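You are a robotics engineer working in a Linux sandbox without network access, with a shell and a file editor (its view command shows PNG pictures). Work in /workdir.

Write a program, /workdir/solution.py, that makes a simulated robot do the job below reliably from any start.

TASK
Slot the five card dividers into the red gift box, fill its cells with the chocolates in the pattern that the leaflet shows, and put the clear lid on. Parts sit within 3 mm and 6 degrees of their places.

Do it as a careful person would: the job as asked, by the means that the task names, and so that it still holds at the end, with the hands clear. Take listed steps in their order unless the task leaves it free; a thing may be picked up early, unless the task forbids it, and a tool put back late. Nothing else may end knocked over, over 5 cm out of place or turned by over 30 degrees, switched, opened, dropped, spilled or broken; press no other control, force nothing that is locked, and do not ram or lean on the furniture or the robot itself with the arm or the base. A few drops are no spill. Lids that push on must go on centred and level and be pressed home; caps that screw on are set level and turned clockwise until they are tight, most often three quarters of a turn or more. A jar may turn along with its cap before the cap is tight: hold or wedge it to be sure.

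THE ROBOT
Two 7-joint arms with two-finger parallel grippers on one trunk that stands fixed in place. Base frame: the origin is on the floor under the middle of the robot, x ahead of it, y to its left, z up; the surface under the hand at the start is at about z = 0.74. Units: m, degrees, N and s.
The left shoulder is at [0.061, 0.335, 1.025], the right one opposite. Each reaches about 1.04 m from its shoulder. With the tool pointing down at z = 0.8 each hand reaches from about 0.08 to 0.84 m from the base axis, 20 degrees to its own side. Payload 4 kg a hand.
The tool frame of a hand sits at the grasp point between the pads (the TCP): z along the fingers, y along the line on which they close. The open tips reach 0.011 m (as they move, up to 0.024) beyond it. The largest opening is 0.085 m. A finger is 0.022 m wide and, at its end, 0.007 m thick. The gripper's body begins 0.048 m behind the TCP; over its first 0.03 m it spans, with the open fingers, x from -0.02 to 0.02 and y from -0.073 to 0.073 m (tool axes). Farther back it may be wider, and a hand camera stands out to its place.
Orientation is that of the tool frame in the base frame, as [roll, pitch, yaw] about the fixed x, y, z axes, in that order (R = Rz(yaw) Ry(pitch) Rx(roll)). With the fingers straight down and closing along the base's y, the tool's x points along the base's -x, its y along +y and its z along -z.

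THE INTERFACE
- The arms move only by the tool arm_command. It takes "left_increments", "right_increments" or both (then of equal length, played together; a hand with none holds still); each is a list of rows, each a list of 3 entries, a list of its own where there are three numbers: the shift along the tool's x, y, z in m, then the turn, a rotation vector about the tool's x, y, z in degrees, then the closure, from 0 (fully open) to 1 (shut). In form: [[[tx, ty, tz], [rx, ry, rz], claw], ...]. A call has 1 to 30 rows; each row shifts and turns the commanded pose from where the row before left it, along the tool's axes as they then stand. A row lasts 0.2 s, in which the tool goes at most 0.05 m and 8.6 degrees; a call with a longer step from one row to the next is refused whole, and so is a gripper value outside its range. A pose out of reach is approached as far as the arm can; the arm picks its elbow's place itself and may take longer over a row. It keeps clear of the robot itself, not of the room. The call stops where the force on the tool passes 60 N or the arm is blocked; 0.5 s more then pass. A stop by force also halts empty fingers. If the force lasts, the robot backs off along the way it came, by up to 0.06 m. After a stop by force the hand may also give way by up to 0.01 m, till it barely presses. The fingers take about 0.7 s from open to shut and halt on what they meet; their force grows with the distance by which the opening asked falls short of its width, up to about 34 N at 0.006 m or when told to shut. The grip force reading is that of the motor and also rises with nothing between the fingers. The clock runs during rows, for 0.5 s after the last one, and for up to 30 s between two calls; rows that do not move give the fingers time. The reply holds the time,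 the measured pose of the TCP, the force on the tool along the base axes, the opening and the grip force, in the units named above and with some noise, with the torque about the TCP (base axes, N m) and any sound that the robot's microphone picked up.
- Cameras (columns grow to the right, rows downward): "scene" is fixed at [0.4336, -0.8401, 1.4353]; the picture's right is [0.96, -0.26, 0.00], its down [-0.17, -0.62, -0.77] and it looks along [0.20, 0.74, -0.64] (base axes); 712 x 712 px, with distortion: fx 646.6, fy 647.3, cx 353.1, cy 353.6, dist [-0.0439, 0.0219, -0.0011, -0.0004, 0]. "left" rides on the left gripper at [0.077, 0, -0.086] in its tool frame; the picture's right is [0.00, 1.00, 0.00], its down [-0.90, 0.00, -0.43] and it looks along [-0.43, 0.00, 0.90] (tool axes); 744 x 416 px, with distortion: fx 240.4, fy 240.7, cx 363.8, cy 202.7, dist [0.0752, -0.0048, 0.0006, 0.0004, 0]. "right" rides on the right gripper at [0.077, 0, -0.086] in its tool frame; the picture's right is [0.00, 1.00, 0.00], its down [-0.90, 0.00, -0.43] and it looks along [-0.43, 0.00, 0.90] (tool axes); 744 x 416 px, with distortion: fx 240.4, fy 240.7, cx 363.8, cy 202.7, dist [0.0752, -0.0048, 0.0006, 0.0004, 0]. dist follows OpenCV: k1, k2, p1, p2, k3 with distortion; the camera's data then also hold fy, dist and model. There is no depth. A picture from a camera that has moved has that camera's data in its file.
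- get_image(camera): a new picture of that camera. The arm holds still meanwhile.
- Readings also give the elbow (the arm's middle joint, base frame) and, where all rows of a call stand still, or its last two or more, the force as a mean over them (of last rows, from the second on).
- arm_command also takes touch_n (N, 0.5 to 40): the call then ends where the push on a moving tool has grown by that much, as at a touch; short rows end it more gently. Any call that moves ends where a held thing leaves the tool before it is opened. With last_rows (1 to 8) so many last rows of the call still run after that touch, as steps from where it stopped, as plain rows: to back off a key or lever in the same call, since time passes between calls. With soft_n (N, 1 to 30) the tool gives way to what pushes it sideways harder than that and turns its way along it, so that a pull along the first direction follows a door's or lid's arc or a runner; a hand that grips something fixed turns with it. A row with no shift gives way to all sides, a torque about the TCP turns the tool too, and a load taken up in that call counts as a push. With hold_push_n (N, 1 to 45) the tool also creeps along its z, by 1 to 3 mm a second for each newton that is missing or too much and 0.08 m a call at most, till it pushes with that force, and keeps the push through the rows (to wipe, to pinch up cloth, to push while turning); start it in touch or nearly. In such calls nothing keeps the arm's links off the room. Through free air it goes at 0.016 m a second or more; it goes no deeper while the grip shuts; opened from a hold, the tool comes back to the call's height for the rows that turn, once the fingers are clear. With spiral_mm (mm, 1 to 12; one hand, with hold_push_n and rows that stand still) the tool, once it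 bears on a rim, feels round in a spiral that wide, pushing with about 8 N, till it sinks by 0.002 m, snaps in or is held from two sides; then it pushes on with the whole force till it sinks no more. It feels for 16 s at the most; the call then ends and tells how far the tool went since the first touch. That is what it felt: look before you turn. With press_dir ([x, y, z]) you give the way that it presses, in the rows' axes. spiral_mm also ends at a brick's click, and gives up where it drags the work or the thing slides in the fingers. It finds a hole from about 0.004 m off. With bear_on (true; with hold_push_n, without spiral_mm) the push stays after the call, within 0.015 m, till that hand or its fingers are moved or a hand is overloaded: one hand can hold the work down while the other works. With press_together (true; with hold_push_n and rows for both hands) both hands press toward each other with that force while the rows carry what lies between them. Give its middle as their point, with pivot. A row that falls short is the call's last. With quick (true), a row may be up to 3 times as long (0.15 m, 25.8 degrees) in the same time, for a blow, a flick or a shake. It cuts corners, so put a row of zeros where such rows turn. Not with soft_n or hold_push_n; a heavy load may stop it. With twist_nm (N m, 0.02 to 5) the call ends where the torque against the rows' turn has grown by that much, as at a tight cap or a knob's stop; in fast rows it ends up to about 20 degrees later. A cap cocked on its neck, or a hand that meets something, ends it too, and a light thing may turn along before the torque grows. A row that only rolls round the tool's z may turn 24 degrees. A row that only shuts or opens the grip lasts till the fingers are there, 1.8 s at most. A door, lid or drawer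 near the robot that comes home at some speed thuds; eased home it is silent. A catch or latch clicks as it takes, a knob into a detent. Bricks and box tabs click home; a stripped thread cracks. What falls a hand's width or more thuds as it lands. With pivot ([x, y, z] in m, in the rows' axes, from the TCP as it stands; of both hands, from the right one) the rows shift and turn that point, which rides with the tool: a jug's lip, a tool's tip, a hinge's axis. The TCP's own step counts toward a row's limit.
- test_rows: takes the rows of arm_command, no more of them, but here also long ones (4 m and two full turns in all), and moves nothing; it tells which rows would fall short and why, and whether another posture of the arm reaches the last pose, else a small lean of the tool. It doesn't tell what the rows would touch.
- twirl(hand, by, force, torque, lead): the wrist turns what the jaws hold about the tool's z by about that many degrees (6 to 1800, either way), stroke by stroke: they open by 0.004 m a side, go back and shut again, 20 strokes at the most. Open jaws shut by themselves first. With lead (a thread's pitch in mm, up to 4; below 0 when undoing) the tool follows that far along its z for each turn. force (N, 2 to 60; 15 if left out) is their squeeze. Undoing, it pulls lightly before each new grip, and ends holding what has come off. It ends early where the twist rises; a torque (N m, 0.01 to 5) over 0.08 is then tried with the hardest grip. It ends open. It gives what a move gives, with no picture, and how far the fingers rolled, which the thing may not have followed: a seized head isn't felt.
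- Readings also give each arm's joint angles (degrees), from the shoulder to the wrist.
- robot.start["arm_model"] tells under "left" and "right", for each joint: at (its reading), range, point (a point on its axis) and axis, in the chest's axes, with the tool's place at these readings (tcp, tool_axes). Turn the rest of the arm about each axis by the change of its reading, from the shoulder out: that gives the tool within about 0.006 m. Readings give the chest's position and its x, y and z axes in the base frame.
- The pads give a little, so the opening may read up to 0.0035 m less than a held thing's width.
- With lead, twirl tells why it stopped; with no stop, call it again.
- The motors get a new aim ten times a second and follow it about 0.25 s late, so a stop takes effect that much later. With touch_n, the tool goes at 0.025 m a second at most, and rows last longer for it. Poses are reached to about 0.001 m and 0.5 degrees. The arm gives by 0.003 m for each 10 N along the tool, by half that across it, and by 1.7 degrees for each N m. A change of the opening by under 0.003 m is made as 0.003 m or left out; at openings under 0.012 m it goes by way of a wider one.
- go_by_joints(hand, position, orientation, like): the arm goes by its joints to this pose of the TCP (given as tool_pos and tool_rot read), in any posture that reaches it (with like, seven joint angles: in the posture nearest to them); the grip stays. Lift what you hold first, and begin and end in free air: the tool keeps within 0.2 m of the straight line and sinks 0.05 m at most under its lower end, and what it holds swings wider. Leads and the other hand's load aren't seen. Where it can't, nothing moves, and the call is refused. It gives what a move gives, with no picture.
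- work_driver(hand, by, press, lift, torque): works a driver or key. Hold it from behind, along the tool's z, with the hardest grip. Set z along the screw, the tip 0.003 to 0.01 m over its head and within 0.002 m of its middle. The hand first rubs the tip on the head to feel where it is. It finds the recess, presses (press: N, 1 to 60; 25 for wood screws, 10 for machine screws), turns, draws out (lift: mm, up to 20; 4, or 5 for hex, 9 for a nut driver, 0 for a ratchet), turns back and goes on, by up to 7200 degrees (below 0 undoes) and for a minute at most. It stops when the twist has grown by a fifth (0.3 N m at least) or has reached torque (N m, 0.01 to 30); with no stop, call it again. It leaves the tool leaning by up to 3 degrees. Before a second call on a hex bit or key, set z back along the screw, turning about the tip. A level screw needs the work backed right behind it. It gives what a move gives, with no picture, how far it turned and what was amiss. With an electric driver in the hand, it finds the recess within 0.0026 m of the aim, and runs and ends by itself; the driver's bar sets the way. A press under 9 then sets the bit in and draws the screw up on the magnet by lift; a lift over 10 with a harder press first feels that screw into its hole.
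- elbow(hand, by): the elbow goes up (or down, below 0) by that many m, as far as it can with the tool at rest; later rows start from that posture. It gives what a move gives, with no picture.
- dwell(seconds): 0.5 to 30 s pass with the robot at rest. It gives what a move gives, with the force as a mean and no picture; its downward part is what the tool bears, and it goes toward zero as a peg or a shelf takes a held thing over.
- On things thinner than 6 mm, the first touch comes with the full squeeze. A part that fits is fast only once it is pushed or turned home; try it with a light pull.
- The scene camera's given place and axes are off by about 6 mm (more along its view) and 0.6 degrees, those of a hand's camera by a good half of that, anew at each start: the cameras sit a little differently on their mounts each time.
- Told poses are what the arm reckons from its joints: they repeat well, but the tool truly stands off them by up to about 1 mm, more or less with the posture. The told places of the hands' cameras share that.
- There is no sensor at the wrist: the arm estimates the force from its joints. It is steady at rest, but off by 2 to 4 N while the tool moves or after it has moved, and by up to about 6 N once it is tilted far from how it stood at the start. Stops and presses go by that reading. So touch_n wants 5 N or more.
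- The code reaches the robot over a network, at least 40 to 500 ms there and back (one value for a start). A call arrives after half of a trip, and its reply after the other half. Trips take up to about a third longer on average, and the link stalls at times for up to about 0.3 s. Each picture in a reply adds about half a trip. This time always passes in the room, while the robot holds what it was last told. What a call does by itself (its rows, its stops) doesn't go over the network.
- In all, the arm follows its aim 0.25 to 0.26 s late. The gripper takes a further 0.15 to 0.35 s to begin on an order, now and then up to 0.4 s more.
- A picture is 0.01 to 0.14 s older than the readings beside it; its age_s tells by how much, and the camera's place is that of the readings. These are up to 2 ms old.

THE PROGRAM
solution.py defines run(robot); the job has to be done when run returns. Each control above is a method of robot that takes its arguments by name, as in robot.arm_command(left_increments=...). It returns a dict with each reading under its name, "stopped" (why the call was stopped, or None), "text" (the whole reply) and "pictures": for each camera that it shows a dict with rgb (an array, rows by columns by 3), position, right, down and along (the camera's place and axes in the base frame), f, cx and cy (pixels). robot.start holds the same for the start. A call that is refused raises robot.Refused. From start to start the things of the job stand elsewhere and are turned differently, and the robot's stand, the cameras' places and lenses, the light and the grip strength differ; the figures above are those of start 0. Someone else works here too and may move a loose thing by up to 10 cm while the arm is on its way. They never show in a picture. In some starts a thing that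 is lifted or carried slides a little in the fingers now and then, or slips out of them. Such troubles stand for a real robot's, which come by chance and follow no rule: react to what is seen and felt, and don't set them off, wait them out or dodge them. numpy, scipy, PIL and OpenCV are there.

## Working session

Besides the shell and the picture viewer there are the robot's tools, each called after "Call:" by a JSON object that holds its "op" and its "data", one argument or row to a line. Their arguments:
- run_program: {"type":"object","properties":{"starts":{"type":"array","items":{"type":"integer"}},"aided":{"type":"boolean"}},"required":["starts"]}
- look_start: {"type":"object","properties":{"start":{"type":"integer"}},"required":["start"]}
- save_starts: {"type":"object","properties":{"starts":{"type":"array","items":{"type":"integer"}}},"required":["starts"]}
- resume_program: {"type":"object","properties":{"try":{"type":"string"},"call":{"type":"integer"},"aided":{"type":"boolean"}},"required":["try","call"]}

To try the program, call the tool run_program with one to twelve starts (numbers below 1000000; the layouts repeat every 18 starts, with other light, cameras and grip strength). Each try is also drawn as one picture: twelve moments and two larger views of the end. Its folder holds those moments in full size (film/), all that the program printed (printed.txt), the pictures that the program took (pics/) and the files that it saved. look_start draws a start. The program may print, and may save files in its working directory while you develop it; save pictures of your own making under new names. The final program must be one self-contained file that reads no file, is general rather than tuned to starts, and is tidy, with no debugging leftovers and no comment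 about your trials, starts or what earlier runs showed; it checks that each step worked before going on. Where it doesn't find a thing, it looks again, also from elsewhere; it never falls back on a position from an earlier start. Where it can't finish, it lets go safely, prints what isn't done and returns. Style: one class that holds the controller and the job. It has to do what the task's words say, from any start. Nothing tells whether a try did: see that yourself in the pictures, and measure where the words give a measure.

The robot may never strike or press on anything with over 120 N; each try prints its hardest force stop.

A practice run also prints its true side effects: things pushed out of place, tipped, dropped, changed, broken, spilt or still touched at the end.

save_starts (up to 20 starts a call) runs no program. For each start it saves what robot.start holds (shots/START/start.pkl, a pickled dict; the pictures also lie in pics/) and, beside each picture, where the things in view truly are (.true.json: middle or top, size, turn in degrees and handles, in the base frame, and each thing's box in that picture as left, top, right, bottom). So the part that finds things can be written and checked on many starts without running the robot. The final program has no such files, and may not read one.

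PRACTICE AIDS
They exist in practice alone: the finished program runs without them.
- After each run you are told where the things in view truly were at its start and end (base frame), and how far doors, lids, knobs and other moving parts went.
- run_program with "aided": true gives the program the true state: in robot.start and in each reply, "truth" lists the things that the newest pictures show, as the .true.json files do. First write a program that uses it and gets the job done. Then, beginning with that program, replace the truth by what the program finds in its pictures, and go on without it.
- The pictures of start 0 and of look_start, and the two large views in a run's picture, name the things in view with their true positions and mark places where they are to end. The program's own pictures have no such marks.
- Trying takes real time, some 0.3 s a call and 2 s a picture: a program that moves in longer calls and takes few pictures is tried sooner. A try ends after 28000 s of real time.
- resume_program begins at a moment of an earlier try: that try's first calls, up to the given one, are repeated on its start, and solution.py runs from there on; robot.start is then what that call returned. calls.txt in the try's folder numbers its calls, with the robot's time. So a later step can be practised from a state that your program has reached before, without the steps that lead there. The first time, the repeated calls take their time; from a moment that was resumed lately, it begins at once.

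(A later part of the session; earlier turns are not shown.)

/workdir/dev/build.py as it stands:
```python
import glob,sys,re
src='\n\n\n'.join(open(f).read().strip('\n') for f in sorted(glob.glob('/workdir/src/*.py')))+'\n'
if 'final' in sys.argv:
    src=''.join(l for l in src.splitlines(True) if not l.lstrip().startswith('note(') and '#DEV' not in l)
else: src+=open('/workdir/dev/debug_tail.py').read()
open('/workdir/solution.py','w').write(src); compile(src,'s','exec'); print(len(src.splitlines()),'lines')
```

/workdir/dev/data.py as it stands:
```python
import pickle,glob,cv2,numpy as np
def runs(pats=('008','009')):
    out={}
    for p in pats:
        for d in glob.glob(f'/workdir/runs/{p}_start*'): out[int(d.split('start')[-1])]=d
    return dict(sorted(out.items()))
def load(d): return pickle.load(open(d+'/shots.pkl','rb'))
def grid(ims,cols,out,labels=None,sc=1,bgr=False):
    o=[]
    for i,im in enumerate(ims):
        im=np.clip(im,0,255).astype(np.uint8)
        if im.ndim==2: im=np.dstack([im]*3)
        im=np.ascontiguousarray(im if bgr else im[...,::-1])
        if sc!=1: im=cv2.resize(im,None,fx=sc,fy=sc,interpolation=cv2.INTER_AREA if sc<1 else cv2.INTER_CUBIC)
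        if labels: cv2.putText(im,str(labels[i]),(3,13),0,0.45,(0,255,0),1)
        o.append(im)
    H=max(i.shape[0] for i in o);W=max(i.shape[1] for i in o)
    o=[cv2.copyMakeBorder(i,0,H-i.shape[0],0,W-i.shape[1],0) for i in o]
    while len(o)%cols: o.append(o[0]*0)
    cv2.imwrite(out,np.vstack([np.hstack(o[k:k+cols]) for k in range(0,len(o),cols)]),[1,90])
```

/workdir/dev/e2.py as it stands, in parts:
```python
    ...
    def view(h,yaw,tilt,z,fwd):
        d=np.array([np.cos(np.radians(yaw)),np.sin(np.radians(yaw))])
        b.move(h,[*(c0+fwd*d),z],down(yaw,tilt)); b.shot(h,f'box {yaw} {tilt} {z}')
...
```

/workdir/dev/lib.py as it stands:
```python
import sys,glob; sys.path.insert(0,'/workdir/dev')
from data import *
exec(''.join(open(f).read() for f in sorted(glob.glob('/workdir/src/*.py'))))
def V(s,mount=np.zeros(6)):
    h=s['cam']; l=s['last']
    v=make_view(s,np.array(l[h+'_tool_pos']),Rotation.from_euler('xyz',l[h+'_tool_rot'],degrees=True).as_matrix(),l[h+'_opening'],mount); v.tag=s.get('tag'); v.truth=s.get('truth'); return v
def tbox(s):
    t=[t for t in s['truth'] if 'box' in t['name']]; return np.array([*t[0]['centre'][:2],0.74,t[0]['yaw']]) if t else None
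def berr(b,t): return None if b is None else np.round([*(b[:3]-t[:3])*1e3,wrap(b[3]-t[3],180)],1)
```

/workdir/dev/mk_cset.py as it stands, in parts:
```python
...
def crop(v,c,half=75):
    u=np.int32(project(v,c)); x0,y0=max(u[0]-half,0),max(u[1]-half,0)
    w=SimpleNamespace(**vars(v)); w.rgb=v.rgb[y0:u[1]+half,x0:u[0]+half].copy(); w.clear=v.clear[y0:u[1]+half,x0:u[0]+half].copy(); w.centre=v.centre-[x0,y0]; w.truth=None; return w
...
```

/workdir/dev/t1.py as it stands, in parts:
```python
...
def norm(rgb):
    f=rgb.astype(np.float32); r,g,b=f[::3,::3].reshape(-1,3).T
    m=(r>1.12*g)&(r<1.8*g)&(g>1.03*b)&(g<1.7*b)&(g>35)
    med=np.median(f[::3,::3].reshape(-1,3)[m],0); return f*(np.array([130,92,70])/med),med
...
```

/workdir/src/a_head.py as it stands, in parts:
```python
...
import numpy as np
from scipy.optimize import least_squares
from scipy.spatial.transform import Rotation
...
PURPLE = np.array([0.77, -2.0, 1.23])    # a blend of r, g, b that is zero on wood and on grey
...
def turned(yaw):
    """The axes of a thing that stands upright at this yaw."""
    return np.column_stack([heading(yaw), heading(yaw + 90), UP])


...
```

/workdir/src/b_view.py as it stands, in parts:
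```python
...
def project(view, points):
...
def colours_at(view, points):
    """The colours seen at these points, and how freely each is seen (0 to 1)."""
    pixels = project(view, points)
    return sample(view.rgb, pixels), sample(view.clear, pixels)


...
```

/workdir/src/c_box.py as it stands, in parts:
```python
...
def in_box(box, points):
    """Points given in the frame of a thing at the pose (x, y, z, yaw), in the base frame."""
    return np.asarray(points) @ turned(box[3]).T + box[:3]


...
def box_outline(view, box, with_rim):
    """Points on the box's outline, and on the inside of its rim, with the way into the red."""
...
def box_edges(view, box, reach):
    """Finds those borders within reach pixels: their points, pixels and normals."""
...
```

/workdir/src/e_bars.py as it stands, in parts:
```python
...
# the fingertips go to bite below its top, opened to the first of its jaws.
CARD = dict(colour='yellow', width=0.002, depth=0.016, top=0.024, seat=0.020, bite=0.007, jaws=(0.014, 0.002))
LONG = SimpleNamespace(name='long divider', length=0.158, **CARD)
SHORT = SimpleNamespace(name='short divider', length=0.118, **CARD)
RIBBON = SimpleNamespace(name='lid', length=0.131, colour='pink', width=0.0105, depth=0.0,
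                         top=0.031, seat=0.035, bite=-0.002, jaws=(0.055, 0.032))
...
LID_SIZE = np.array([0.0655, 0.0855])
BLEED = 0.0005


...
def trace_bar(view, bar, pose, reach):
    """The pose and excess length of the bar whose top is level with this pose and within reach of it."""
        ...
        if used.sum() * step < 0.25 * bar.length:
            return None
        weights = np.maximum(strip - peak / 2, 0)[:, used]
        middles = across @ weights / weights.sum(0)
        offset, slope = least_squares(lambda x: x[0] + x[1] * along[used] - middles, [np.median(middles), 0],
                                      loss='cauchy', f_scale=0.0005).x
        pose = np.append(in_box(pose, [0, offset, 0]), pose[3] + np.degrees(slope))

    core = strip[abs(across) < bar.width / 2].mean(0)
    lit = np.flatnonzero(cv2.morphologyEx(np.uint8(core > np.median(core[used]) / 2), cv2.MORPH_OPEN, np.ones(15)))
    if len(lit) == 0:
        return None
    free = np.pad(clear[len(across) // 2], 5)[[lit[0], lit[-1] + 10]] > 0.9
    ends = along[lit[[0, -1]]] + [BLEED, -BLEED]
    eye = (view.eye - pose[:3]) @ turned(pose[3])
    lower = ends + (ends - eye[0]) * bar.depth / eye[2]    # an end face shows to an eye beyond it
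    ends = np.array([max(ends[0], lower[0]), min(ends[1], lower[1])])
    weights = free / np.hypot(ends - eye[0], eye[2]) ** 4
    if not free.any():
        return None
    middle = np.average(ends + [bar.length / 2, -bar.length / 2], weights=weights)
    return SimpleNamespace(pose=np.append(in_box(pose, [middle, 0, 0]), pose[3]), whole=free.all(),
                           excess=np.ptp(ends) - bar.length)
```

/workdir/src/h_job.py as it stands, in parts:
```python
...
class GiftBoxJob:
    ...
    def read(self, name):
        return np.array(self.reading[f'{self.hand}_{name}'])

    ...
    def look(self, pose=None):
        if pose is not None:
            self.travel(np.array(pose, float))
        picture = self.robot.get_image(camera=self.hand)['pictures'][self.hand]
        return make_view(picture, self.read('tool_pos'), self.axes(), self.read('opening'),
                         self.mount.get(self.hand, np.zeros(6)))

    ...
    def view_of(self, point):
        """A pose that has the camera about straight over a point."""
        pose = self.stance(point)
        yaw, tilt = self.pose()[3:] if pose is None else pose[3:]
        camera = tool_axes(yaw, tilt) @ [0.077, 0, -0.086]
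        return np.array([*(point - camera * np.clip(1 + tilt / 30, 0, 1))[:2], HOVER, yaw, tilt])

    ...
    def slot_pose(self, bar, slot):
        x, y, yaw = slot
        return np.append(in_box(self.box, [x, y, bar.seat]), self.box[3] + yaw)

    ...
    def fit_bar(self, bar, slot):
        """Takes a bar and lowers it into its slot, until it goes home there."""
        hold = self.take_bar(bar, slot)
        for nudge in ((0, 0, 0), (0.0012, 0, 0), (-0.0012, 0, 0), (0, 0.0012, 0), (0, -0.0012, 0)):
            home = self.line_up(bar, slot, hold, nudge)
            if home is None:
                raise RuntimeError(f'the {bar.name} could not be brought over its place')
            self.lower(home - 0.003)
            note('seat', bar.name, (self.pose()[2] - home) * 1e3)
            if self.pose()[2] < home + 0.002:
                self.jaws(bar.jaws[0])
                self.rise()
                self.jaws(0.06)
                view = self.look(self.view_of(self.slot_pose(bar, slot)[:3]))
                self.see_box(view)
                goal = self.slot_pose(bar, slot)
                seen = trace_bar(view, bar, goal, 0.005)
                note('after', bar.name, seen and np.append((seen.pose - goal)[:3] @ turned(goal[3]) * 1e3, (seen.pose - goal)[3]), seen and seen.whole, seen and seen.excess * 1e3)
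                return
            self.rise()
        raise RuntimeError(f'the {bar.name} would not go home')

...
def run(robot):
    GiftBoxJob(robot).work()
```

Call:
{"op": "run_program", "data": {
  "starts": [3],
  "aided": true
}}

```text
start 3: the program ran to its end; ended at 138 s after 103 calls; force stops 0; side effects: divider short is still touched; picture: runs/011_start3/film.png
truly, at the start (base frame, m): red gift box middle [0.625, 0.086, 0.751], turned -91.0 degrees; long card divider middle [0.607, 0.351, 0.756], turned -93.0 degrees; long card divider middle [0.544, 0.354, 0.756], turned -93.0 degrees; short card divider middle [0.48, 0.358, 0.756], turned -93.0 degrees; short card divider middle [0.512, 0.356, 0.756], turned -93.0 degrees; short card divider middle [0.576, 0.352, 0.756], turned -93.0 degrees; dark chocolate middle [0.531, -0.323, 0.752], turned 61.0 degrees; dark chocolate middle [0.549, -0.11, 0.752], turned 143.0 degrees; dark chocolate middle [0.614, 0.209, 0.752], turned 6.0 degrees; dark chocolate middle [0.787, -0.159, 0.752], turned 14.0 degrees; raspberry chocolate middle [0.506, 0.062, 0.751], turned 128.0 degrees; raspberry chocolate middle [0.578, -0.052, 0.763], turned 55.0 degrees; raspberry chocolate middle [0.746, -0.258, 0.763], turned 82.0 degrees; raspberry chocolate middle [0.534, -0.234, 0.751], turned 92.0 degrees; white truffle middle [0.807, -0.041, 0.752], turned -107.0 degrees; white truffle middle [0.713, -0.092, 0.764], turned -85.0 degrees
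truly, at the end (base frame, m): red gift box middle [0.625, 0.086, 0.751], turned -91.0 degrees; long card divider middle [0.645, 0.085, 0.752], turned -91.0 degrees; long card divider middle [0.605, 0.086, 0.752], turned -91.0 degrees; short card divider middle [0.478, 0.357, 0.756], turned -92.0 degrees; short card divider middle [0.622, 0.087, 0.815], turned 179.0 degrees; short card divider middle [0.574, 0.353, 0.756], turned -92.0 degrees; dark chocolate middle [0.531, -0.323, 0.752], turned 61.0 degrees; dark chocolate middle [0.549, -0.11, 0.752], turned 143.0 degrees; dark chocolate middle [0.614, 0.209, 0.752], turned 6.0 degrees; dark chocolate middle [0.787, -0.159, 0.752], turned 14.0 degrees; raspberry chocolate middle [0.506, 0.062, 0.751], turned 128.0 degrees; raspberry chocolate middle [0.578, -0.052, 0.763], turned 55.0 degrees; raspberry chocolate middle [0.746, -0.258, 0.763], turned 82.0 degrees; raspberry chocolate middle [0.534, -0.234, 0.751], turned 92.0 degrees; white truffle middle [0.807, -0.041, 0.752], turned -107.0 degrees; white truffle middle [0.713, -0.092, 0.764], turned -85.0 degrees
FAILED RuntimeError('the short divider would not go home')
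```

```bash
cd /workdir; cut -c1-170 runs/011_start3/notes.txt | head -120
```

```text
29 held long divider [0.112, -0.701, 0.0, 0.321] True 2.2
31 seat long divider 0.081
36 after long divider [-0.3, -0.051, 0.0, -0.018] False -35.8
49 held long divider [-0.301, -0.066, 0.0, 0.207] True 2.6
51 seat long divider -0.489
56 after long divider [-0.1, -0.412, 0.0, -0.096] False -37.8
71 held short divider [3.6, 0.7, 0.0, 0.3] True -2.9
73 held short divider [0.561, 0.242, 0.0, 0.075] True -2.1
75 seat short divider 17.6
81 held short divider [-2.3, -0.3, 0.0, -0.0] True 0.201
85 seat short divider 17.3
89 held short divider [2.7, 0.2, 0.0, -0.0] True -1.9
91 held short divider [-0.663, -0.251, 0.0, 0.085] True -2.1
92 seat short divider 17.3
95 held short divider [0.211, 0.544, 0.0, -0.036] True -2.2
96 seat short divider 17.0
101 held short divider [0.173, -0.834, 0.0, 0.053] True -2.6
102 seat short divider 16.7
103 FAILED Traceback (most recent call last):
  File "solution.py", line 1207, in run
    JOB[0].work()
    ~~~~~~~~~~~^^
  File "solution.py", line 1161, in work
    self.fit_bar(bar, slot)
    ~~~~~~~~~~~~^^^^^^^^^^^
  File "solution.py", line 995, in fit_bar
    raise RuntimeError(f'the {bar.name} would not go home')
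RuntimeError: the short divider would not go home

103 END t=138 cpu=3
```

```bash
cd /workdir/dev && cat >> lib.py <<'EOF'
np.set_printoptions(suppress=True,linewidth=200)
def LOGS(run):
    d=run if run.startswith('/') else '/workdir/runs/'+run
    L=pickle.load(open(d+'/log.pkl','rb'))
    for e in L: e['dir']=d
    return L
def PV(e):
    s=dict(e); s['rgb']=cv2.imread('%s/pics/%03d_%s.png'%(e['dir'],e['n'],e['cam']))[...,::-1]
    v=V(s,np.zeros(6) if e['mount'] is None else e['mount']); h=e['cam']; l=e['last']
    v.tcp=np.array(l[h+'_tool_pos']); v.R=Rotation.from_euler('xyz',l[h+'_tool_rot'],degrees=True).as_matrix(); v.opening=l[h+'_opening']; v.n=e['n']; v.box=e['box']; return v
def PICS(run,tag=None): return [e for e in LOGS(run) if e['kind']=='pic' and (tag is None or e['tag']==tag)]
def PN(run,n): return PV([e for e in PICS(run) if e['n']>=n][0])
def show(run,ns,cols=3,sc=0.8,crop=None,mask=False):
    ims=[];lab=[]
    for n in ns:
        v=PN(run,n); im=v.rgb.copy()
        if mask: im[cv2.morphologyEx(v.clear,cv2.MORPH_GRADIENT,np.ones((2,2)))>0]=(0,255,255)
        ims.append(im if crop is None else im[crop[1]:crop[3],crop[0]:crop[2]]); lab.append('%d %s'%(v.n,v.tag))
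    grid(ims,cols,'/workdir/v/a.jpg',lab,sc)
EOF
python -c "
from lib import *
show('011_start3',[29,71,81,36],4,1.2,(200,0,540,416),True)"
```

```text
[ WARN:0@0.409] global loadsave.cpp:275 findDecoder imread_('/workdir/runs/011_start3/pics/029_left.png'): can't open/read file: check file path/integrity
Traceback (most recent call last):
  File "<string>", line 3, in <module>
    show('011_start3',[29,71,81,36],4,1.2,(200,0,540,416),True)
    ~~~~^^^^^^^^^^^^^^^^^^^^^^^^^^^^^^^^^^^^^^^^^^^^^^^^^^^^^^^
  File "/workdir/dev/lib.py", line 25, in show
    v=PN(run,n); im=v.rgb.copy()
  File "/workdir/dev/lib.py", line 21, in PN
    def PN(run,n): return PV([e for e in PICS(run) if e['n']>=n][0])
                          ~~^^^^^^^^^^^^^^^^^^^^^^^^^^^^^^^^^^^^^^^^
  File "/workdir/dev/lib.py", line 17, in PV
    s=dict(e); s['rgb']=cv2.imread('%s/pics/%03d_%s.png'%(e['dir'],e['n'],e['cam']))[...,::-1]
                        ~~~~~~~~~~~~~~~~~~~~~~~~~~~~~~~~~~~~~~~~~~~~~~~~~~~~~~~~~~~~^^^^^^^^^^
TypeError: 'NoneType' object is not subscriptable
```

View /workdir/v/a.jpg

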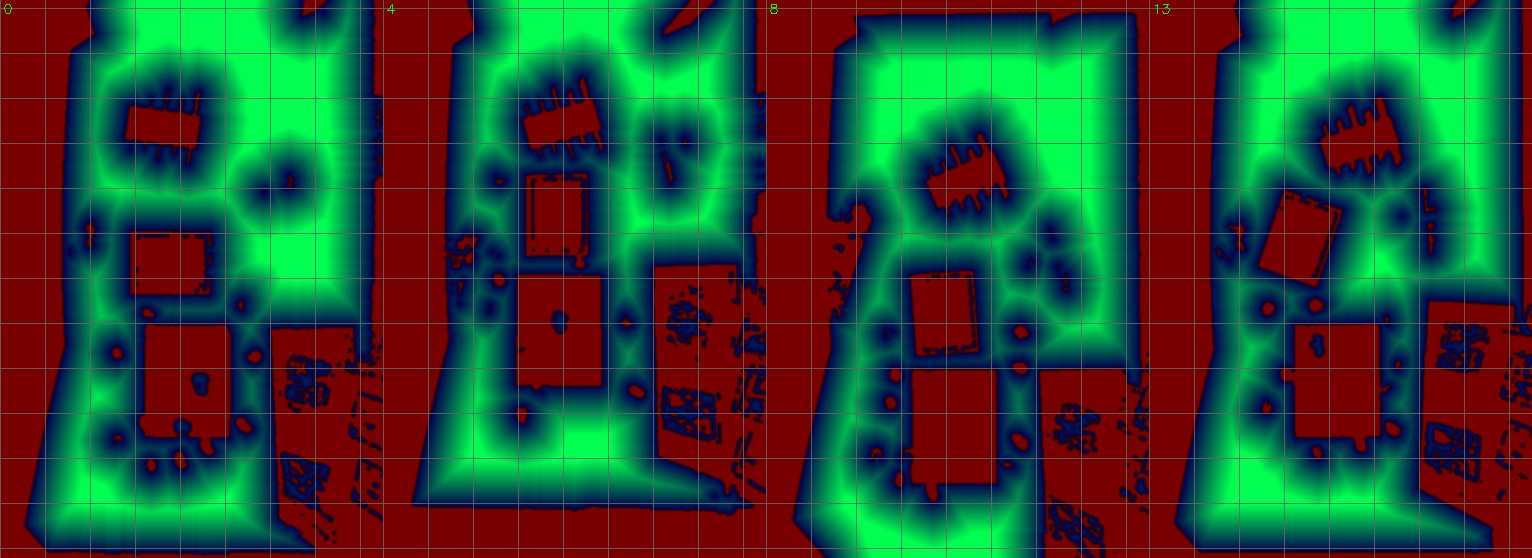

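```bash
cd /workdir/dev && ls ../runs/011_start3/pics/*.png | xargs -n1 basename | tr '\n' ' '; python -c "
from lib import *
print([e['n'] for e in PICS('011_start3')])"; ls ../runs/011_start3
```

```text
000_left.png 000_right.png 000_scene.png 004_left.png 006_left.png 008_left.png 011_left.png 013_left.png 016_left.png 019_left.png 036_left.png 044_left.png 047_left.png 049_left.png 060_left.png 069_left.png 072_left.png 074_left.png 088_left.png 090_left.png 099_left.png 108_left.png 110_left.png 115_left.png 122_left.png [3, 5, 7, 9, 11, 13, 16, 29, 36, 38, 40, 49, 56, 58, 60, 71, 73, 81, 89, 91, 95, 101]
calls.txt
film
film.png
log.pkl
notes.txt
pics
printed.txt
solution.py
```

```bash
cd /workdir/dev && sed -n 1,12p ../runs/011_start3/calls.txt; python - <<'EOF'
s=open('lib.py').read()
s=s.replace("    for e in L: e['dir']=d\n","    for e in L: e['dir']=d\n    for e,f in zip([e for e in L if e['kind']=='pic'],sorted([f for f in glob.glob(d+'/pics/*.png') if '/000_' not in f],key=lambda f:int(f.split('/')[-1].split('_')[0]))): e['file']=f\n")
s=s.replace("cv2.imread('%s/pics/%03d_%s.png'%(e['dir'],e['n'],e['cam']))","cv2.imread(e['file'])")
open('lib.py','w').write(s)
EOF
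python -c "
from lib import *
show('011_start3',[29,71,81,36],4,1.2,(200,0,540,416),True)"
```

```text
1 5.6 s arm_command
2 6.7 s arm_command
3 6.8 s get_image
4 8.3 s arm_command
5 8.4 s get_image
6 10.4 s arm_command
7 10.5 s get_image
8 13.0 s arm_command
9 13.2 s get_image
10 15.7 s arm_command
11 15.8 s get_image
12 18.4 s arm_command
```

View /workdir/v/a.jpg

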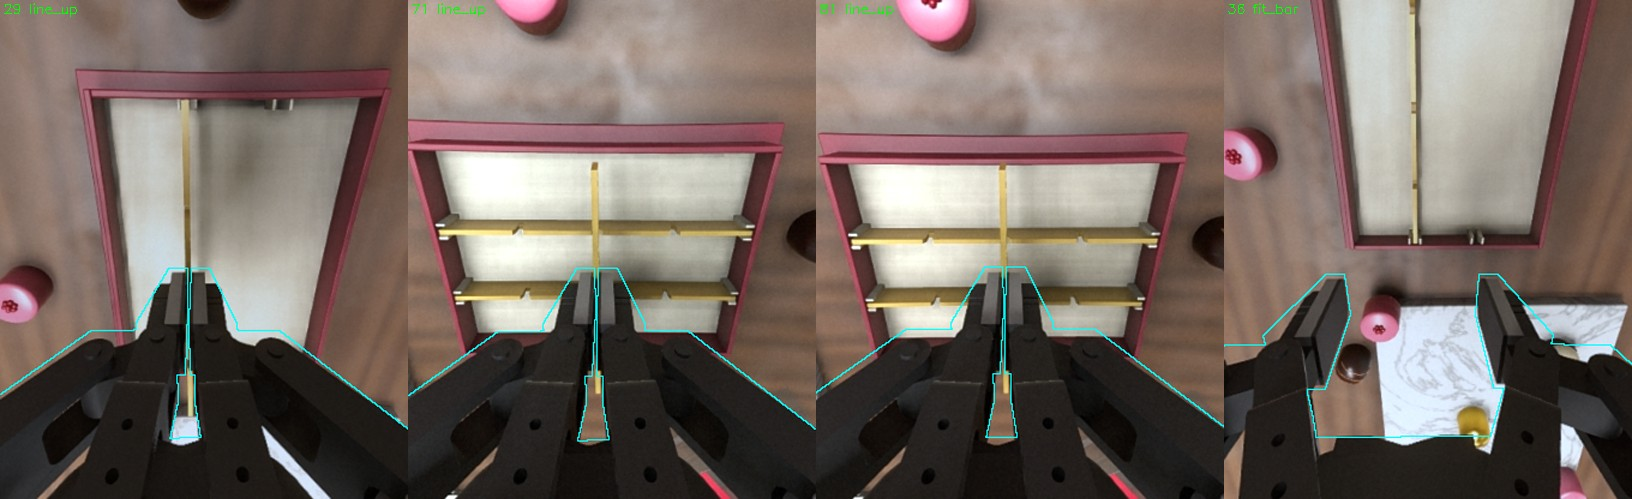

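```bash
cd /workdir/dev && cat > t15.py <<'EOF'
from lib import *
for n in (58,60,71,81,29,38):
    v=PN('011_start3',n); T=[t for t in v.truth if 'divider' in t['name']]
    if not T: print(n,'no truth'); continue
    t=min(T,key=lambda t:np.linalg.norm(t['centre'][:2]-v.tcp[:2])); L=t['size'][0]
    pose=np.array([*t['centre'][:2],t['centre'][2]+0.008,t['yaw']]); bar=SHORT if L<0.14 else LONG
    r=trace_bar(v,bar,pose,0.003); e=(r.pose-pose)[:3]@turned(pose[3]); pose=np.append(in_box(pose,[0,e[1],0]),r.pose[3])
    eye=(v.eye-pose[:3])@turned(pose[3]); s=np.sign(eye[0])
    print(n,t['name'],'eye',(eye*1e3).round(),'dx',(e[0]*s*1e3).round(1),'exc',round(r.excess*1e3,1))
    for sg in (s,-s):
        al=sg*(L/2+np.arange(-4,5.1,0.5)/1e3); g=np.dstack([*np.meshgrid(al,[-0.003,0,0.003]),np.zeros((3,len(al)))]); rgb=colours_at(v,in_box(pose,g))[0]
        y=-rgb@PURPLE; print('   y',np.int32(y[1]-y[[0,2]].max(0)))
        if sg==s: print('   g',np.int32(rgb[1,:,1]))
EOF
python t15.py
```

```text
58 short card divider eye [-84.   5. 166.] dx -1.3 exc -1.4
   y [41 43 43 41 41 43 41 39 35 30 24 16 11  7  3 -2 -2 -1 -1]
   g [152 151 151 150 150 149 151 152 125  71  59  61  68  77  83  81  82  82  83]
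   y [52 52 51 50 49 47 44 39 34 28 22 15  8  4  0 -2 -4 -4 -1]
60 short card divider eye [-78.   4. 168.] dx -1.8 exc -2.0
   y [36 36 37 39 38 37 36 31 25 17 10  4  1  0  1  1  1  0 -1]
   g [156 156 155 154 155 156 154 138  92  58  53  66  80  84  85  87  89  90  92]
   y [54 53 53 54 53 51 48 44 37 26 17 13  8  5  2  1  1  0  0]
71 short card divider eye [ 80.  -3. 109.] dx -3.4 exc -2.1
   y [67 66 63 62 65 62 58 48 38 26 19 16  8  1 -1 -8 -2 -2  0]
   g [207 205 207 211 211 211 213 185 129 113 113 114 125 175 215 212 201 200 189]
   y [79 80 80 80 82 82 80 78 76 68 57 44 31 18  6  0 -3 -2 -2]
81 short card divider eye [ 80.  -3. 108.] dx -0.9 exc -0.3
   y [67 65 64 65 65 65 63 55 45 34 33 43 54 46 17  0 -4 -1  0]
   g [204 205 206 207 206 209 212 210 148 112 113 114 112 110 107  96  48  32  33]
   y [71 71 74 75 75 76 75 69 61 52 40 25 16  8  6  5  3  0 -1]
29 long card divider eye [-79.   3. 109.] dx -0.3 exc 2.2
   y [29 32 34 34 35 34 34 34 31 19  3 -8 -4 -5 -3 -3 -1 -1  0]
   g [177 177 179 180 180 180 181 182 181 152  70  86  97  86  53  75  83  86  87]
   y [73 71 71 71 71 71 71 70 66 60 53 46 36 25 17  8  4  0 -2]
38 long card divider eye [ 74.  -0. 167.] dx -0.9 exc 0.2
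   y [57 55 55 57 59 57 50 37 23  8  0  0  1 -2 -4 -1  0  0  0]
   g [239 239 240 242 242 242 242 236 174 148 146 148 151 151 151 151 150 149 149]
   y [49 50 51 51 51 51 49 48 44 40 36 30 24 17  9  5  2  1  2]
```

```bash
cd /workdir && python - <<'EOF'
s=open('src/e_bars.py').read()
a=s.index("    core = strip[abs(across)"); b=s.index("    weights = free /")
s=s[:a]+'''    core = abs(across) < bar.width / 2
    lit = strip[core].mean(0) > np.median(peak[used]) / 3
    lit = np.flatnonzero(cv2.morphologyEx(np.uint8(lit), cv2.MORPH_OPEN, np.ones(15)))
    if len(lit) == 0:
        return None
    rise = np.gradient(gaussian_filter1d(rgb[core].mean(0) @ bar.blend, 1.0))
    ends, free = np.zeros(2), np.zeros(2, bool)
    for side, (end, out) in enumerate(((lit[0], -1), (lit[-1], 1))):
        near = np.clip(end + out * np.arange(-16, 6), 0, len(along) - 1)
        fall = np.maximum(-out * rise[near], 0) + 1e-9
        fall = np.maximum(fall - 0.6 * fall.max(), 0) * (abs(near - near[fall.argmax()]) < 5)
        ends[side], free[side] = np.average(along[near], weights=fall), clear[len(across) // 2, near[-1]] > 0.9
    eye = (view.eye - pose[:3]) @ turned(pose[3])
'''+s[b:]
s=s.replace("CARD = dict(colour='yellow', width=0.002, depth=0.016, top=0.024, seat=0.020, bite=0.007, jaws=(0.014, 0.002))","CARD = dict(colour='yellow', blend=(1, 1, -1.2), width=0.002, depth=0.016,\n            top=0.024, seat=0.020, bite=0.007, jaws=(0.014, 0.002))")
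s=s.replace("colour='pink', width","colour='pink', blend=(1, -1, 0), width").replace("BLEED = 0.0005\n","")
open('src/e_bars.py','w').write(s)
s=open('src/a_head.py').read()
s=s.replace("from scipy.optimize","from scipy.ndimage import gaussian_filter1d\nfrom scipy.optimize")
open('src/a_head.py','w').write(s)
s=open('src/h_job.py').read()
s=s.replace("""                view = self.look(self.view_of(self.slot_pose(bar, slot)[:3]))
""","""                view = self.look()
""")
open('src/h_job.py','w').write(s)
EOF
cd dev; python t15.py | grep -v "^   "; python t12.py | tr -d '\n' | sed 's/long[^|]*| div//g; s/lid \[\[[^|]*|//g' | sed 's/  */ /g' | cut -c1-1500 2>&1 | tail -3; cd ..; python dev/build.py
```

```text
58 short card divider eye [-84.   5. 166.] dx -0.1 exc 0.9
60 short card divider eye [-78.   4. 168.] dx -0.3 exc 0.7
71 short card divider eye [ 80.  -3. 109.] dx -0.5 exc 1.3
81 short card divider eye [ 80.  -3. 108.] dx -0.2 exc 0.8
29 long card divider eye [-79.   3. 109.] dx 0.4 exc 2.2
38 long card divider eye [ 74.  -0. 167.] dx -0.6 exc 1.7
1217 linesTraceback (most recent call last):
  File "/workdir/dev/t12.py", line 15, in <module>
    o+=' | div %s %.1f'%(err(r.pose,t),r.length*1e3) if r else ' | None'
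                                       ^^^^^^^^
AttributeError: 'types.SimpleNamespace' object has no attribute 'length'
```

Call:
{"op": "run_program", "data": {
  "starts": [3,7],
  "aided": true
}}

```text
start 3: the program ran to its end; ended at 679 s after 470 calls; force stops 0; side effects: none; picture: runs/012_start3/film.png
truly, at the start (base frame, m): red gift box middle [0.625, 0.086, 0.751], turned -91.0 degrees; long card divider middle [0.607, 0.351, 0.756], turned -93.0 degrees; long card divider middle [0.544, 0.354, 0.756], turned -93.0 degrees; short card divider middle [0.48, 0.358, 0.756], turned -93.0 degrees; short card divider middle [0.512, 0.356, 0.756], turned -93.0 degrees; short card divider middle [0.576, 0.352, 0.756], turned -93.0 degrees; dark chocolate middle [0.531, -0.323, 0.752], turned 61.0 degrees; dark chocolate middle [0.549, -0.11, 0.752], turned 143.0 degrees; dark chocolate middle [0.614, 0.209, 0.752], turned 6.0 degrees; dark chocolate middle [0.787, -0.159, 0.752], turned 14.0 degrees; raspberry chocolate middle [0.506, 0.062, 0.751], turned 128.0 degrees; raspberry chocolate middle [0.578, -0.052, 0.763], turned 55.0 degrees; raspberry chocolate middle [0.746, -0.258, 0.763], turned 82.0 degrees; raspberry chocolate middle [0.534, -0.234, 0.751], turned 92.0 degrees; white truffle middle [0.807, -0.041, 0.752], turned -107.0 degrees; white truffle middle [0.713, -0.092, 0.764], turned -85.0 degrees
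truly, at the end (base frame, m): red gift box middle [0.627, 0.087, 0.751], turned -91.0 degrees; long card divider middle [0.607, 0.087, 0.752], turned -91.0 degrees; long card divider middle [0.647, 0.086, 0.752], turned -91.0 degrees; short card divider middle [0.626, 0.046, 0.752], turned 179.0 degrees; short card divider middle [0.628, 0.126, 0.752], turned 180.0 degrees; short card divider middle [0.627, 0.086, 0.752], turned 179.0 degrees; dark chocolate middle [0.586, 0.027, 0.756], turned 45.0 degrees; dark chocolate middle [0.627, 0.067, 0.756], turned 95.0 degrees; dark chocolate middle [0.627, 0.107, 0.756], turned -7.0 degrees; dark chocolate middle [0.666, 0.147, 0.756], turned 59.0 degrees; raspberry chocolate middle [0.587, 0.067, 0.755], turned 131.0 degrees; raspberry chocolate middle [0.666, 0.106, 0.755], turned 81.0 degrees; raspberry chocolate middle [0.629, 0.146, 0.755], turned 90.0 degrees; raspberry chocolate middle [0.626, 0.026, 0.755], turned 93.0 degrees; white truffle middle [0.586, 0.103, 0.756], turned -87.0 degrees; white truffle middle [0.665, 0.064, 0.756], turned 146.0 degrees
FAILED RuntimeError('no lid was found that could be taken')

start 7: the program ran to its end; ended at 649 s after 446 calls; force stops 0; side effects: gift lid is still touched; picture: runs/012_start7/film.png
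truly, at the start (base frame, m): red gift box middle [0.593, 0.019, 0.751], turned 169.0 degrees; long card divider middle [0.706, 0.333, 0.756], turned -77.0 degrees; long card divider middle [0.644, 0.319, 0.756], turned -77.0 degrees; short card divider middle [0.582, 0.304, 0.756], turned -77.0 degrees; short card divider middle [0.613, 0.312, 0.756], turned -77.0 degrees; short card divider middle [0.675, 0.326, 0.756], turned -77.0 degrees; dark chocolate middle [0.765, -0.11, 0.752], turned -2.0 degrees; dark chocolate middle [0.497, -0.161, 0.752], turned -6.0 degrees; dark chocolate middle [0.605, 0.154, 0.752], turned -12.0 degrees; dark chocolate middle [0.664, -0.155, 0.764], turned -179.0 degrees; raspberry chocolate middle [0.464, -0.286, 0.751], turned 114.0 degrees; raspberry chocolate middle [0.561, -0.242, 0.763], turned -83.0 degrees; raspberry chocolate middle [0.76, -0.299, 0.751], turned 166.0 degrees; raspberry chocolate middle [0.511, -0.375, 0.751], turned -58.0 degrees; white truffle middle [0.668, -0.325, 0.764], turned 167.0 degrees; white truffle middle [0.752, -0.163, 0.752], turned 105.0 degrees
truly, at the end (base frame, m): red gift box middle [0.593, 0.019, 0.751], turned 168.0 degrees; long card divider middle [0.598, 0.039, 0.752], turned -12.0 degrees; long card divider middle [0.589, -0.001, 0.752], turned -12.0 degrees; short card divider middle [0.593, 0.019, 0.752], turned -102.0 degrees; short card divider middle [0.554, 0.027, 0.752], turned -101.0 degrees; short card divider middle [0.633, 0.011, 0.752], turned -102.0 degrees; dark chocolate middle [0.574, 0.022, 0.756], turned -14.0 degrees; dark chocolate middle [0.644, -0.031, 0.756], turned -66.0 degrees; dark chocolate middle [0.607, 0.011, 0.756], turned 22.0 degrees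; dark chocolate middle [0.544, 0.07, 0.756], turned -175.0 degrees; raspberry chocolate middle [0.653, 0.007, 0.755], turned 115.0 degrees; raspberry chocolate middle [0.605, -0.023, 0.755], turned -76.0 degrees; raspberry chocolate middle [0.535, 0.03, 0.755], turned 168.0 degrees; raspberry chocolate middle [0.582, 0.062, 0.755], turned -55.0 degrees; white truffle middle [0.621, 0.053, 0.756], turned 166.0 degrees; white truffle middle [0.566, -0.017, 0.756], turned 109.0 degrees
FAILED RuntimeError('the box was lost from sight')
```

```bash
cd /workdir; cut -c1-150 runs/012_start3/notes.txt | head -120
```

```text
24 held long divider [-0.014, -0.058, 0.0, 0.206] True 2.1
28 seat long divider -0.075
32 after long divider [0.043, 0.509, 0.0, -0.034] True 1.4
47 held long divider [0.632, -0.212, 0.0, 0.29] True 4.1
49 seat long divider -0.273
53 after long divider [-0.118, -0.431, 0.0, -0.08] True 1.8
65 held short divider [0.535, 0.138, 0.0, 0.184] True 1.1
69 seat short divider 0.052
73 after short divider [-0.287, 0.221, 0.0, 0.193] True 0.565
87 held short divider [-0.253, 0.976, 0.0, 0.375] True -1.7
89 seat short divider 0.04
93 after short divider [-0.431, 0.067, 0.0, 0.467] True 0.478
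110 held short divider [-0.328, 0.101, 0.0, 0.282] True 1.7
111 seat short divider -0.391
115 after short divider [0.045, 0.665, 0.0, 0.128] True 0.492
134 examine dark [0.529, -0.318, 0.757] [531.3, -324.5, 753.0] [0.0, 0.0, 1.0] 0.682
134 grip 0.035 [0.5, -0.3, 0.8, -30.0, 0.0] None
139 gripped 26.6 [0.6, -0.0, 21.0]
147 release dark 0 [0.202, -0.536, 0.517, 0.297, -0.2] 0.0
152 cell dark 0 [0.673] [-0.262, 0.997, 0.0]
156 examine dark [0.547, -0.101, 0.757] [549.9, -111.3, 752.5] [0.0, 0.0, 1.0] 0.615
156 grip 0.289 [0.55, -0.111, 0.773, 0.0, 0.0] None
161 gripped 26.6 [0.7, 0.0, 20.7]
169 release dark 5 [0.22, 0.206, -0.283, -0.324, 0.1] 0.0
174 cell dark 5 [0.625] [0.008, -0.75, 0.0]
180 examine dark [0.609, 0.205, 0.757] [614.1, 209.5, 752.5] [0.0, 0.0, 1.0] 0.796
180 grip 0.135 [0.6, 0.2, 0.8, 240.0, 0.0] None
185 gripped 26.6 [0.4, -0.0, 20.6]
193 release dark 6 [-0.365, 0.465, -0.283, 0.136, 0.1] 0.0
198 cell dark 6 [0.641] [0.997, 0.26, 0.0]
205 examine dark [0.775, -0.16, 0.757] [786.9, -160.0, 751.5] [0.0, 0.0, 1.0] 0.701
205 grip 1.6 [0.8, -0.2, 0.8, -190.0, -15.0] None
210 gripped 26.6 [0.4, -0.0, 17.2]
220 release dark 11 [0.534, -0.058, -0.72, -0.404, -0.2] -15.0
225 cell dark 11 [0.549] [1.0, 2.5, 0.0]
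229 examine pink [0.506, 0.063, 0.757] [506.3, 60.9, 755.2] [0.0, 0.0, 1.0] 1.0
229 grip 0.012 [0.5, 0.1, 0.8, -140.0, 0.0] None
234 gripped 26.6 [-0.1, -0.0, 20.0]
242 release pink 1 [0.296, -0.193, -0.183, 0.137, 0.3] 0.0
247 cell pink 1 [1.3] [0.497, 0.255, 0.0]
251 examine pink [0.534, -0.235, 0.757] [534.3, -234.6, 755.0] [0.0, 0.0, 1.0] 1.2
251 grip 0.015 [0.5, -0.2, 0.8, -140.0, 0.0] None
256 gripped 26.3 [0.4, -0.0, 19.5]
266 release pink 4 [0.021, -0.629, -0.583, -0.278, -0.1] 0.0
271 cell pink 4 [1.3] [-1.003, 0.237, 0.0]
275 examine pink [0.752, -0.262, 0.757] [745.6, -259.4, 765.5] [0.0, 0.0, 1.0] 1.2
275 grip 1.0 [0.7, -0.3, 0.8, -140.0, -10.0] None
280 gripped 26.3 [-0.1, -0.0, 20.6]
288 release pink 7 [0.726, 0.069, -0.132, 0.285, -0.0] -10.0
293 cell pink 7 [1.3] [-0.7, -1.5, 0.0]
298 examine pink [0.581, -0.049, 0.757] [578.7, -51.1, 767.0] [0.0, 0.0, 1.0] 1.2
298 grip 0.0 [0.6, -0.1, 0.8, 200.0, 0.0] None
303 gripped 26.6 [0.2, -0.0, 18.8]
311 release pink 10 [-0.193, 0.009, -0.283, 0.088, 0.2] 0.0
316 cell pink 10 [1.3] [-0.007, 0.75, 0.0]
321 examine white [0.716, -0.091, 0.757] [695.2, -67.4, 783.0] [-0.451, 0.357, -0.818] -0.011
327 examine white [0.805, -0.043, 0.757] [806.8, -42.7, 756.0] [0.0, 0.0, 1.0] 0.938
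327 grip 2.0 [0.8, -0.0, 0.8, -150.0, -20.0] None
332 gripped 22.9 [0.8, -0.0, 15.8]
342 release white 2 [-0.259, 0.262, -0.711, -0.076, -0.0] -20.0
347 cell white 2 [0.813] [-3.5, 2.2, 0.0]
357 examine white [0.645, -0.076, 0.757] [643.0, -77.7, 767.0] [0.0, 0.0, 1.0] 0.863
357 grip 0.516 [0.6, -0.1, 0.8, -10.0, -5.0] None
362 gripped 22.6 [-0.5, -0.0, 19.2]
372 release white 9 [0.074, -0.309, -1.152, -0.177, 0.2] -5.0
377 cell white 9 [0.857] [-2.3, 2.7, 0.0]
381 examine gold [0.653, -0.176, 0.757] [651.8, -175.2, 764.5] [0.0, 0.0, 1.0] 0.901
381 grip 0.516 [0.7, -0.2, 0.8, -140.0, -5.0] None
386 gripped 22.6 [0.5, 0.0, 20.6]
396 release gold 3 [-0.491, 0.279, 0.848, -0.269, -0.0] -5.0
401 cell gold 3 [0.797] [-0.514, 0.993, 0.0]
405 examine gold [0.713, -0.358, 0.757] [716.9, -363.0, 753.5] [0.0, 0.0, 1.0] 1.0
405 grip 0.014 [0.7, -0.4, 0.8, -140.0, 0.0] None
410 gripped 23.3 [-0.6, -0.0, 22.3]
419 release gold 8 [-0.218, -0.258, -0.583, -0.183, 0.1] 0.0
424 cell gold 8 [0.867] [-1.011, 0.989, 0.0]
470 FAILED Traceback (most recent call last):
  File "solution.py", line 1212, in run
    JOB[0].work()
    ~~~~~~~~~~~^^
  File "solution.py", line 1173, in work
    self.fit_bar(RIBBON, (0, 0, 90))
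    ~~~~~~~~~~~~^^^^^^^^^^^^^^^^^^^^
  File "solution.py", line 982, in fit_bar
    hold = self.take_bar(bar, slot)
  File "solution.py", line 933, in take_bar
    raise RuntimeError(f'no {bar.name} was found that could be taken')
RuntimeError: no lid was found that could be taken

470 END t=679 cpu=57
```

```bash
cd /workdir/dev && grep -v "examine\| grip \|divider" ../runs/012_start7/notes.txt | cut -c1-110 | grep -v release | head -32; python -c "
from lib import *
print([(e['n'],e['tag']) for e in PICS('012_start3')][-16:]); print([(e['n'],e['tag']) for e in PICS('012_start7')][-14:])
a=[e for e in PICS('012_start3') if e['tag']=='take_bar'][-2:]+[e for e in PICS('012_start7') if e['tag'] in('take_bar','line_up')][-2:]+[e for e in PICS('012_start7') if e['tag']=='work']+[e for e in PICS('012_start3') if e['tag']=='work']
grid([PV(e).rgb for e in a],3,'/workdir/v/a.jpg',[e['n'] for e in a],0.85)"
```

```text
141 gripped 26.9 [-0.3, 0.0, 20.6]
154 cell dark 0 [0.594] [0.155, -0.734, 0.0]
165 gripped 26.5 [0.7, 0.0, 18.7]
178 cell dark 5 [0.614] [0.2, 1.6, 0.0]
189 gripped 26.5 [0.3, -0.0, 17.7]
202 cell dark 6 [0.612] [-0.012, 1.275, 0.0]
211 gripped 26.9 [-0.1, -0.0, 21.8]
226 cell dark 11 [0.655] [-1.275, -0.012, 0.0]
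235 gripped 26.9 [-0.8, -0.0, 20.1]
250 cell pink 1 [1.3] [-0.489, -0.102, 0.0]
259 gripped 26.9 [-0.1, 0.0, 20.2]
272 cell pink 4 [1.3] [-0.889, 0.579, 0.0]
281 gripped 25.8 [0.7, 0.0, 17.6]
293 cell pink 7 [1.4] [-0.1, 1.5, 0.0]
302 gripped 26.9 [0.5, -0.0, 19.9]
315 cell pink 10 [1.3] [0.0, 0.0, 0.0]
324 gripped 22.8 [0.0, -0.0, 15.5]
338 cell white 2 [0.826] [-0.208, 0.978, 0.0]
347 gripped 23.1 [0.0, 0.0, 19.4]
362 cell white 9 [0.885] [0.282, 1.082, 0.0]
371 gripped 23.1 [0.6, -0.0, 21.8]
383 cell gold 3 [0.907] [-0.889, 0.578, 0.0]
392 gripped 23.5 [0.5, -0.0, 21.6]
407 cell gold 8 [0.957] [-0.993, 1.067, 0.0]
423 held lid [-0.104, 0.279, 0.0, 0.337] True 2.2
434 held lid [-0.4, -1.7, 0.0, -0.0] True -0.124
446 FAILED Traceback (most recent call last):
  File "solution.py", line 1212, in run
    JOB[0].work()
    ~~~~~~~~~~~^^
  File "solution.py", line 1173, in work
    self.fit_bar(RIBBON, (0, 0, 90))
[(426, 'work'), (431, 'take_bar'), (434, 'take_bar'), (437, 'survey'), (439, 'survey'), (441, 'survey'), (445, 'take_bar'), (448, 'take_bar'), (451, 'survey'), (453, 'survey'), (455, 'survey'), (459, 'survey'), (461, 'survey'), (463, 'survey'), (467, 'take_bar'), (470, 'take_bar')]
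[(413, 'take_bar'), (415, 'take_bar'), (423, 'line_up'), (425, 'survey'), (427, 'survey'), (429, 'survey'), (431, 'see_box'), (434, 'line_up'), (436, 'survey'), (438, 'survey'), (440, 'survey'), (442, 'survey'), (444, 'survey'), (446, 'survey')]
```

View /workdir/v/a.jpg

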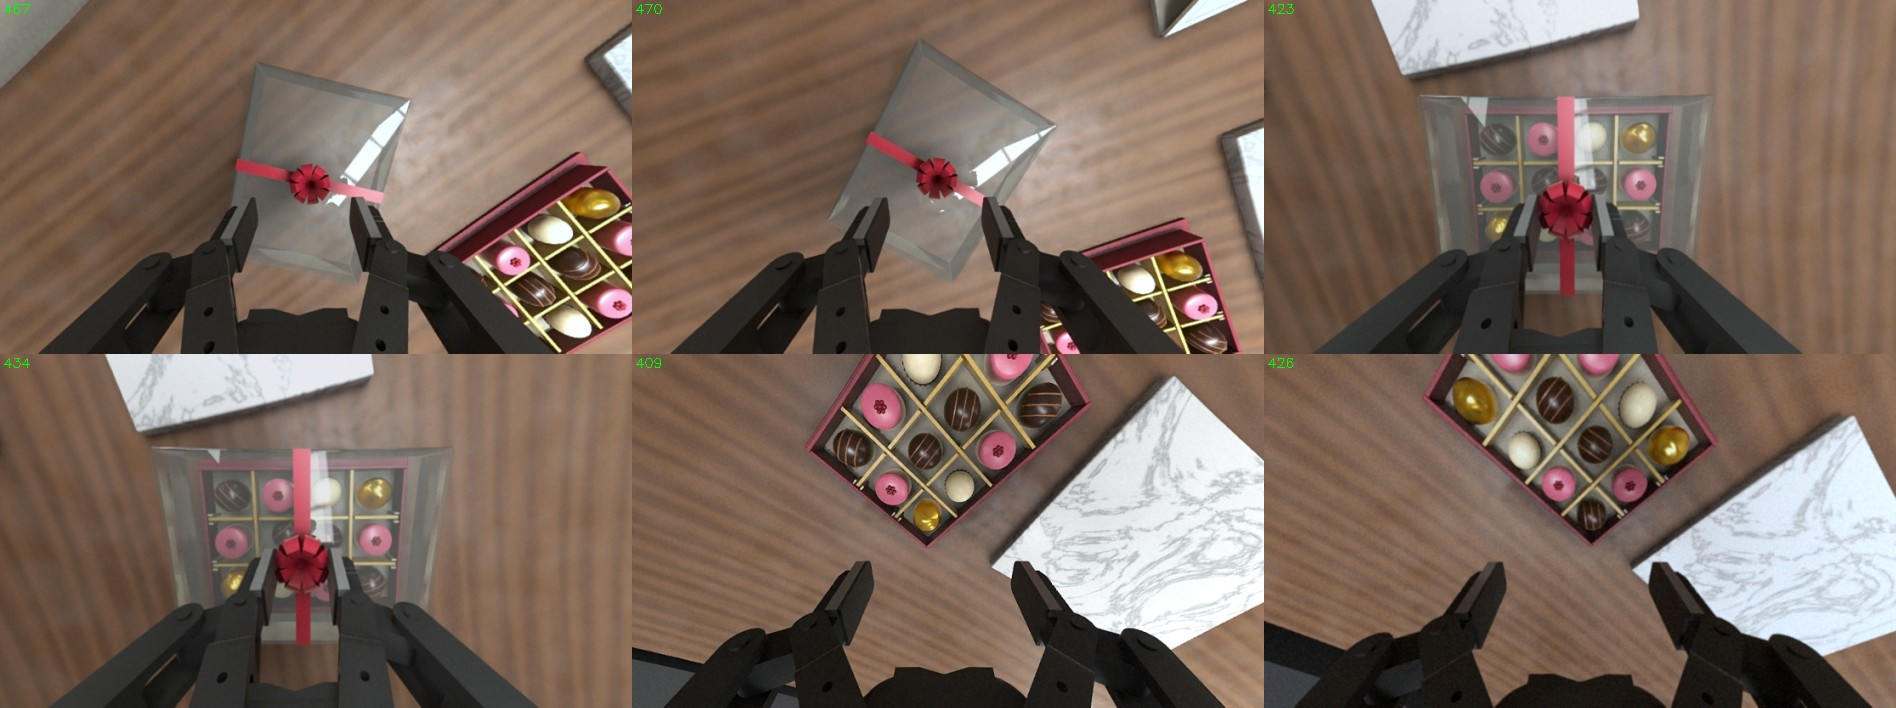

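```bash
cd /workdir/dev && cat > t16.py <<'EOF'
from lib import *
ims=[]
for n in (423,434):
    v=PN('012_start7',n); b=v.box; im=v.rgb.copy()
    for reach in (12,6,3,2):
        p,px,nm,ins=box_edges(v,b,reach); m=np.sum((project(v,in_box(b,p))-px)*nm,1); print(n,reach,len(p),ins,(abs(m)<1).sum())
    P=np.clip(v.rgb@PURPLE*3+40,0,255); o=cv2.resize(np.dstack([P]*3),None,fx=2,fy=2)
    for q in project(v,in_box(b,box_outline(v,b,True)[0])): cv2.circle(o,np.int32(q*2+.5),1,(0,0,255),-1)
    for q in box_edges(v,b,3)[1]: cv2.circle(o,np.int32(q*2+.5),1,(0,255,0),-1)
    ims.append(o[180:700,330:1130])
grid(ims,2,'/workdir/v/a.jpg')
EOF
python t16.py
```

```text
423 12 45 87 14
423 6 39 87 15
423 3 83 176 42
423 2 83 176 42
434 12 41 88 14
434 6 32 88 15
434 3 73 177 15
434 2 75 177 15
```

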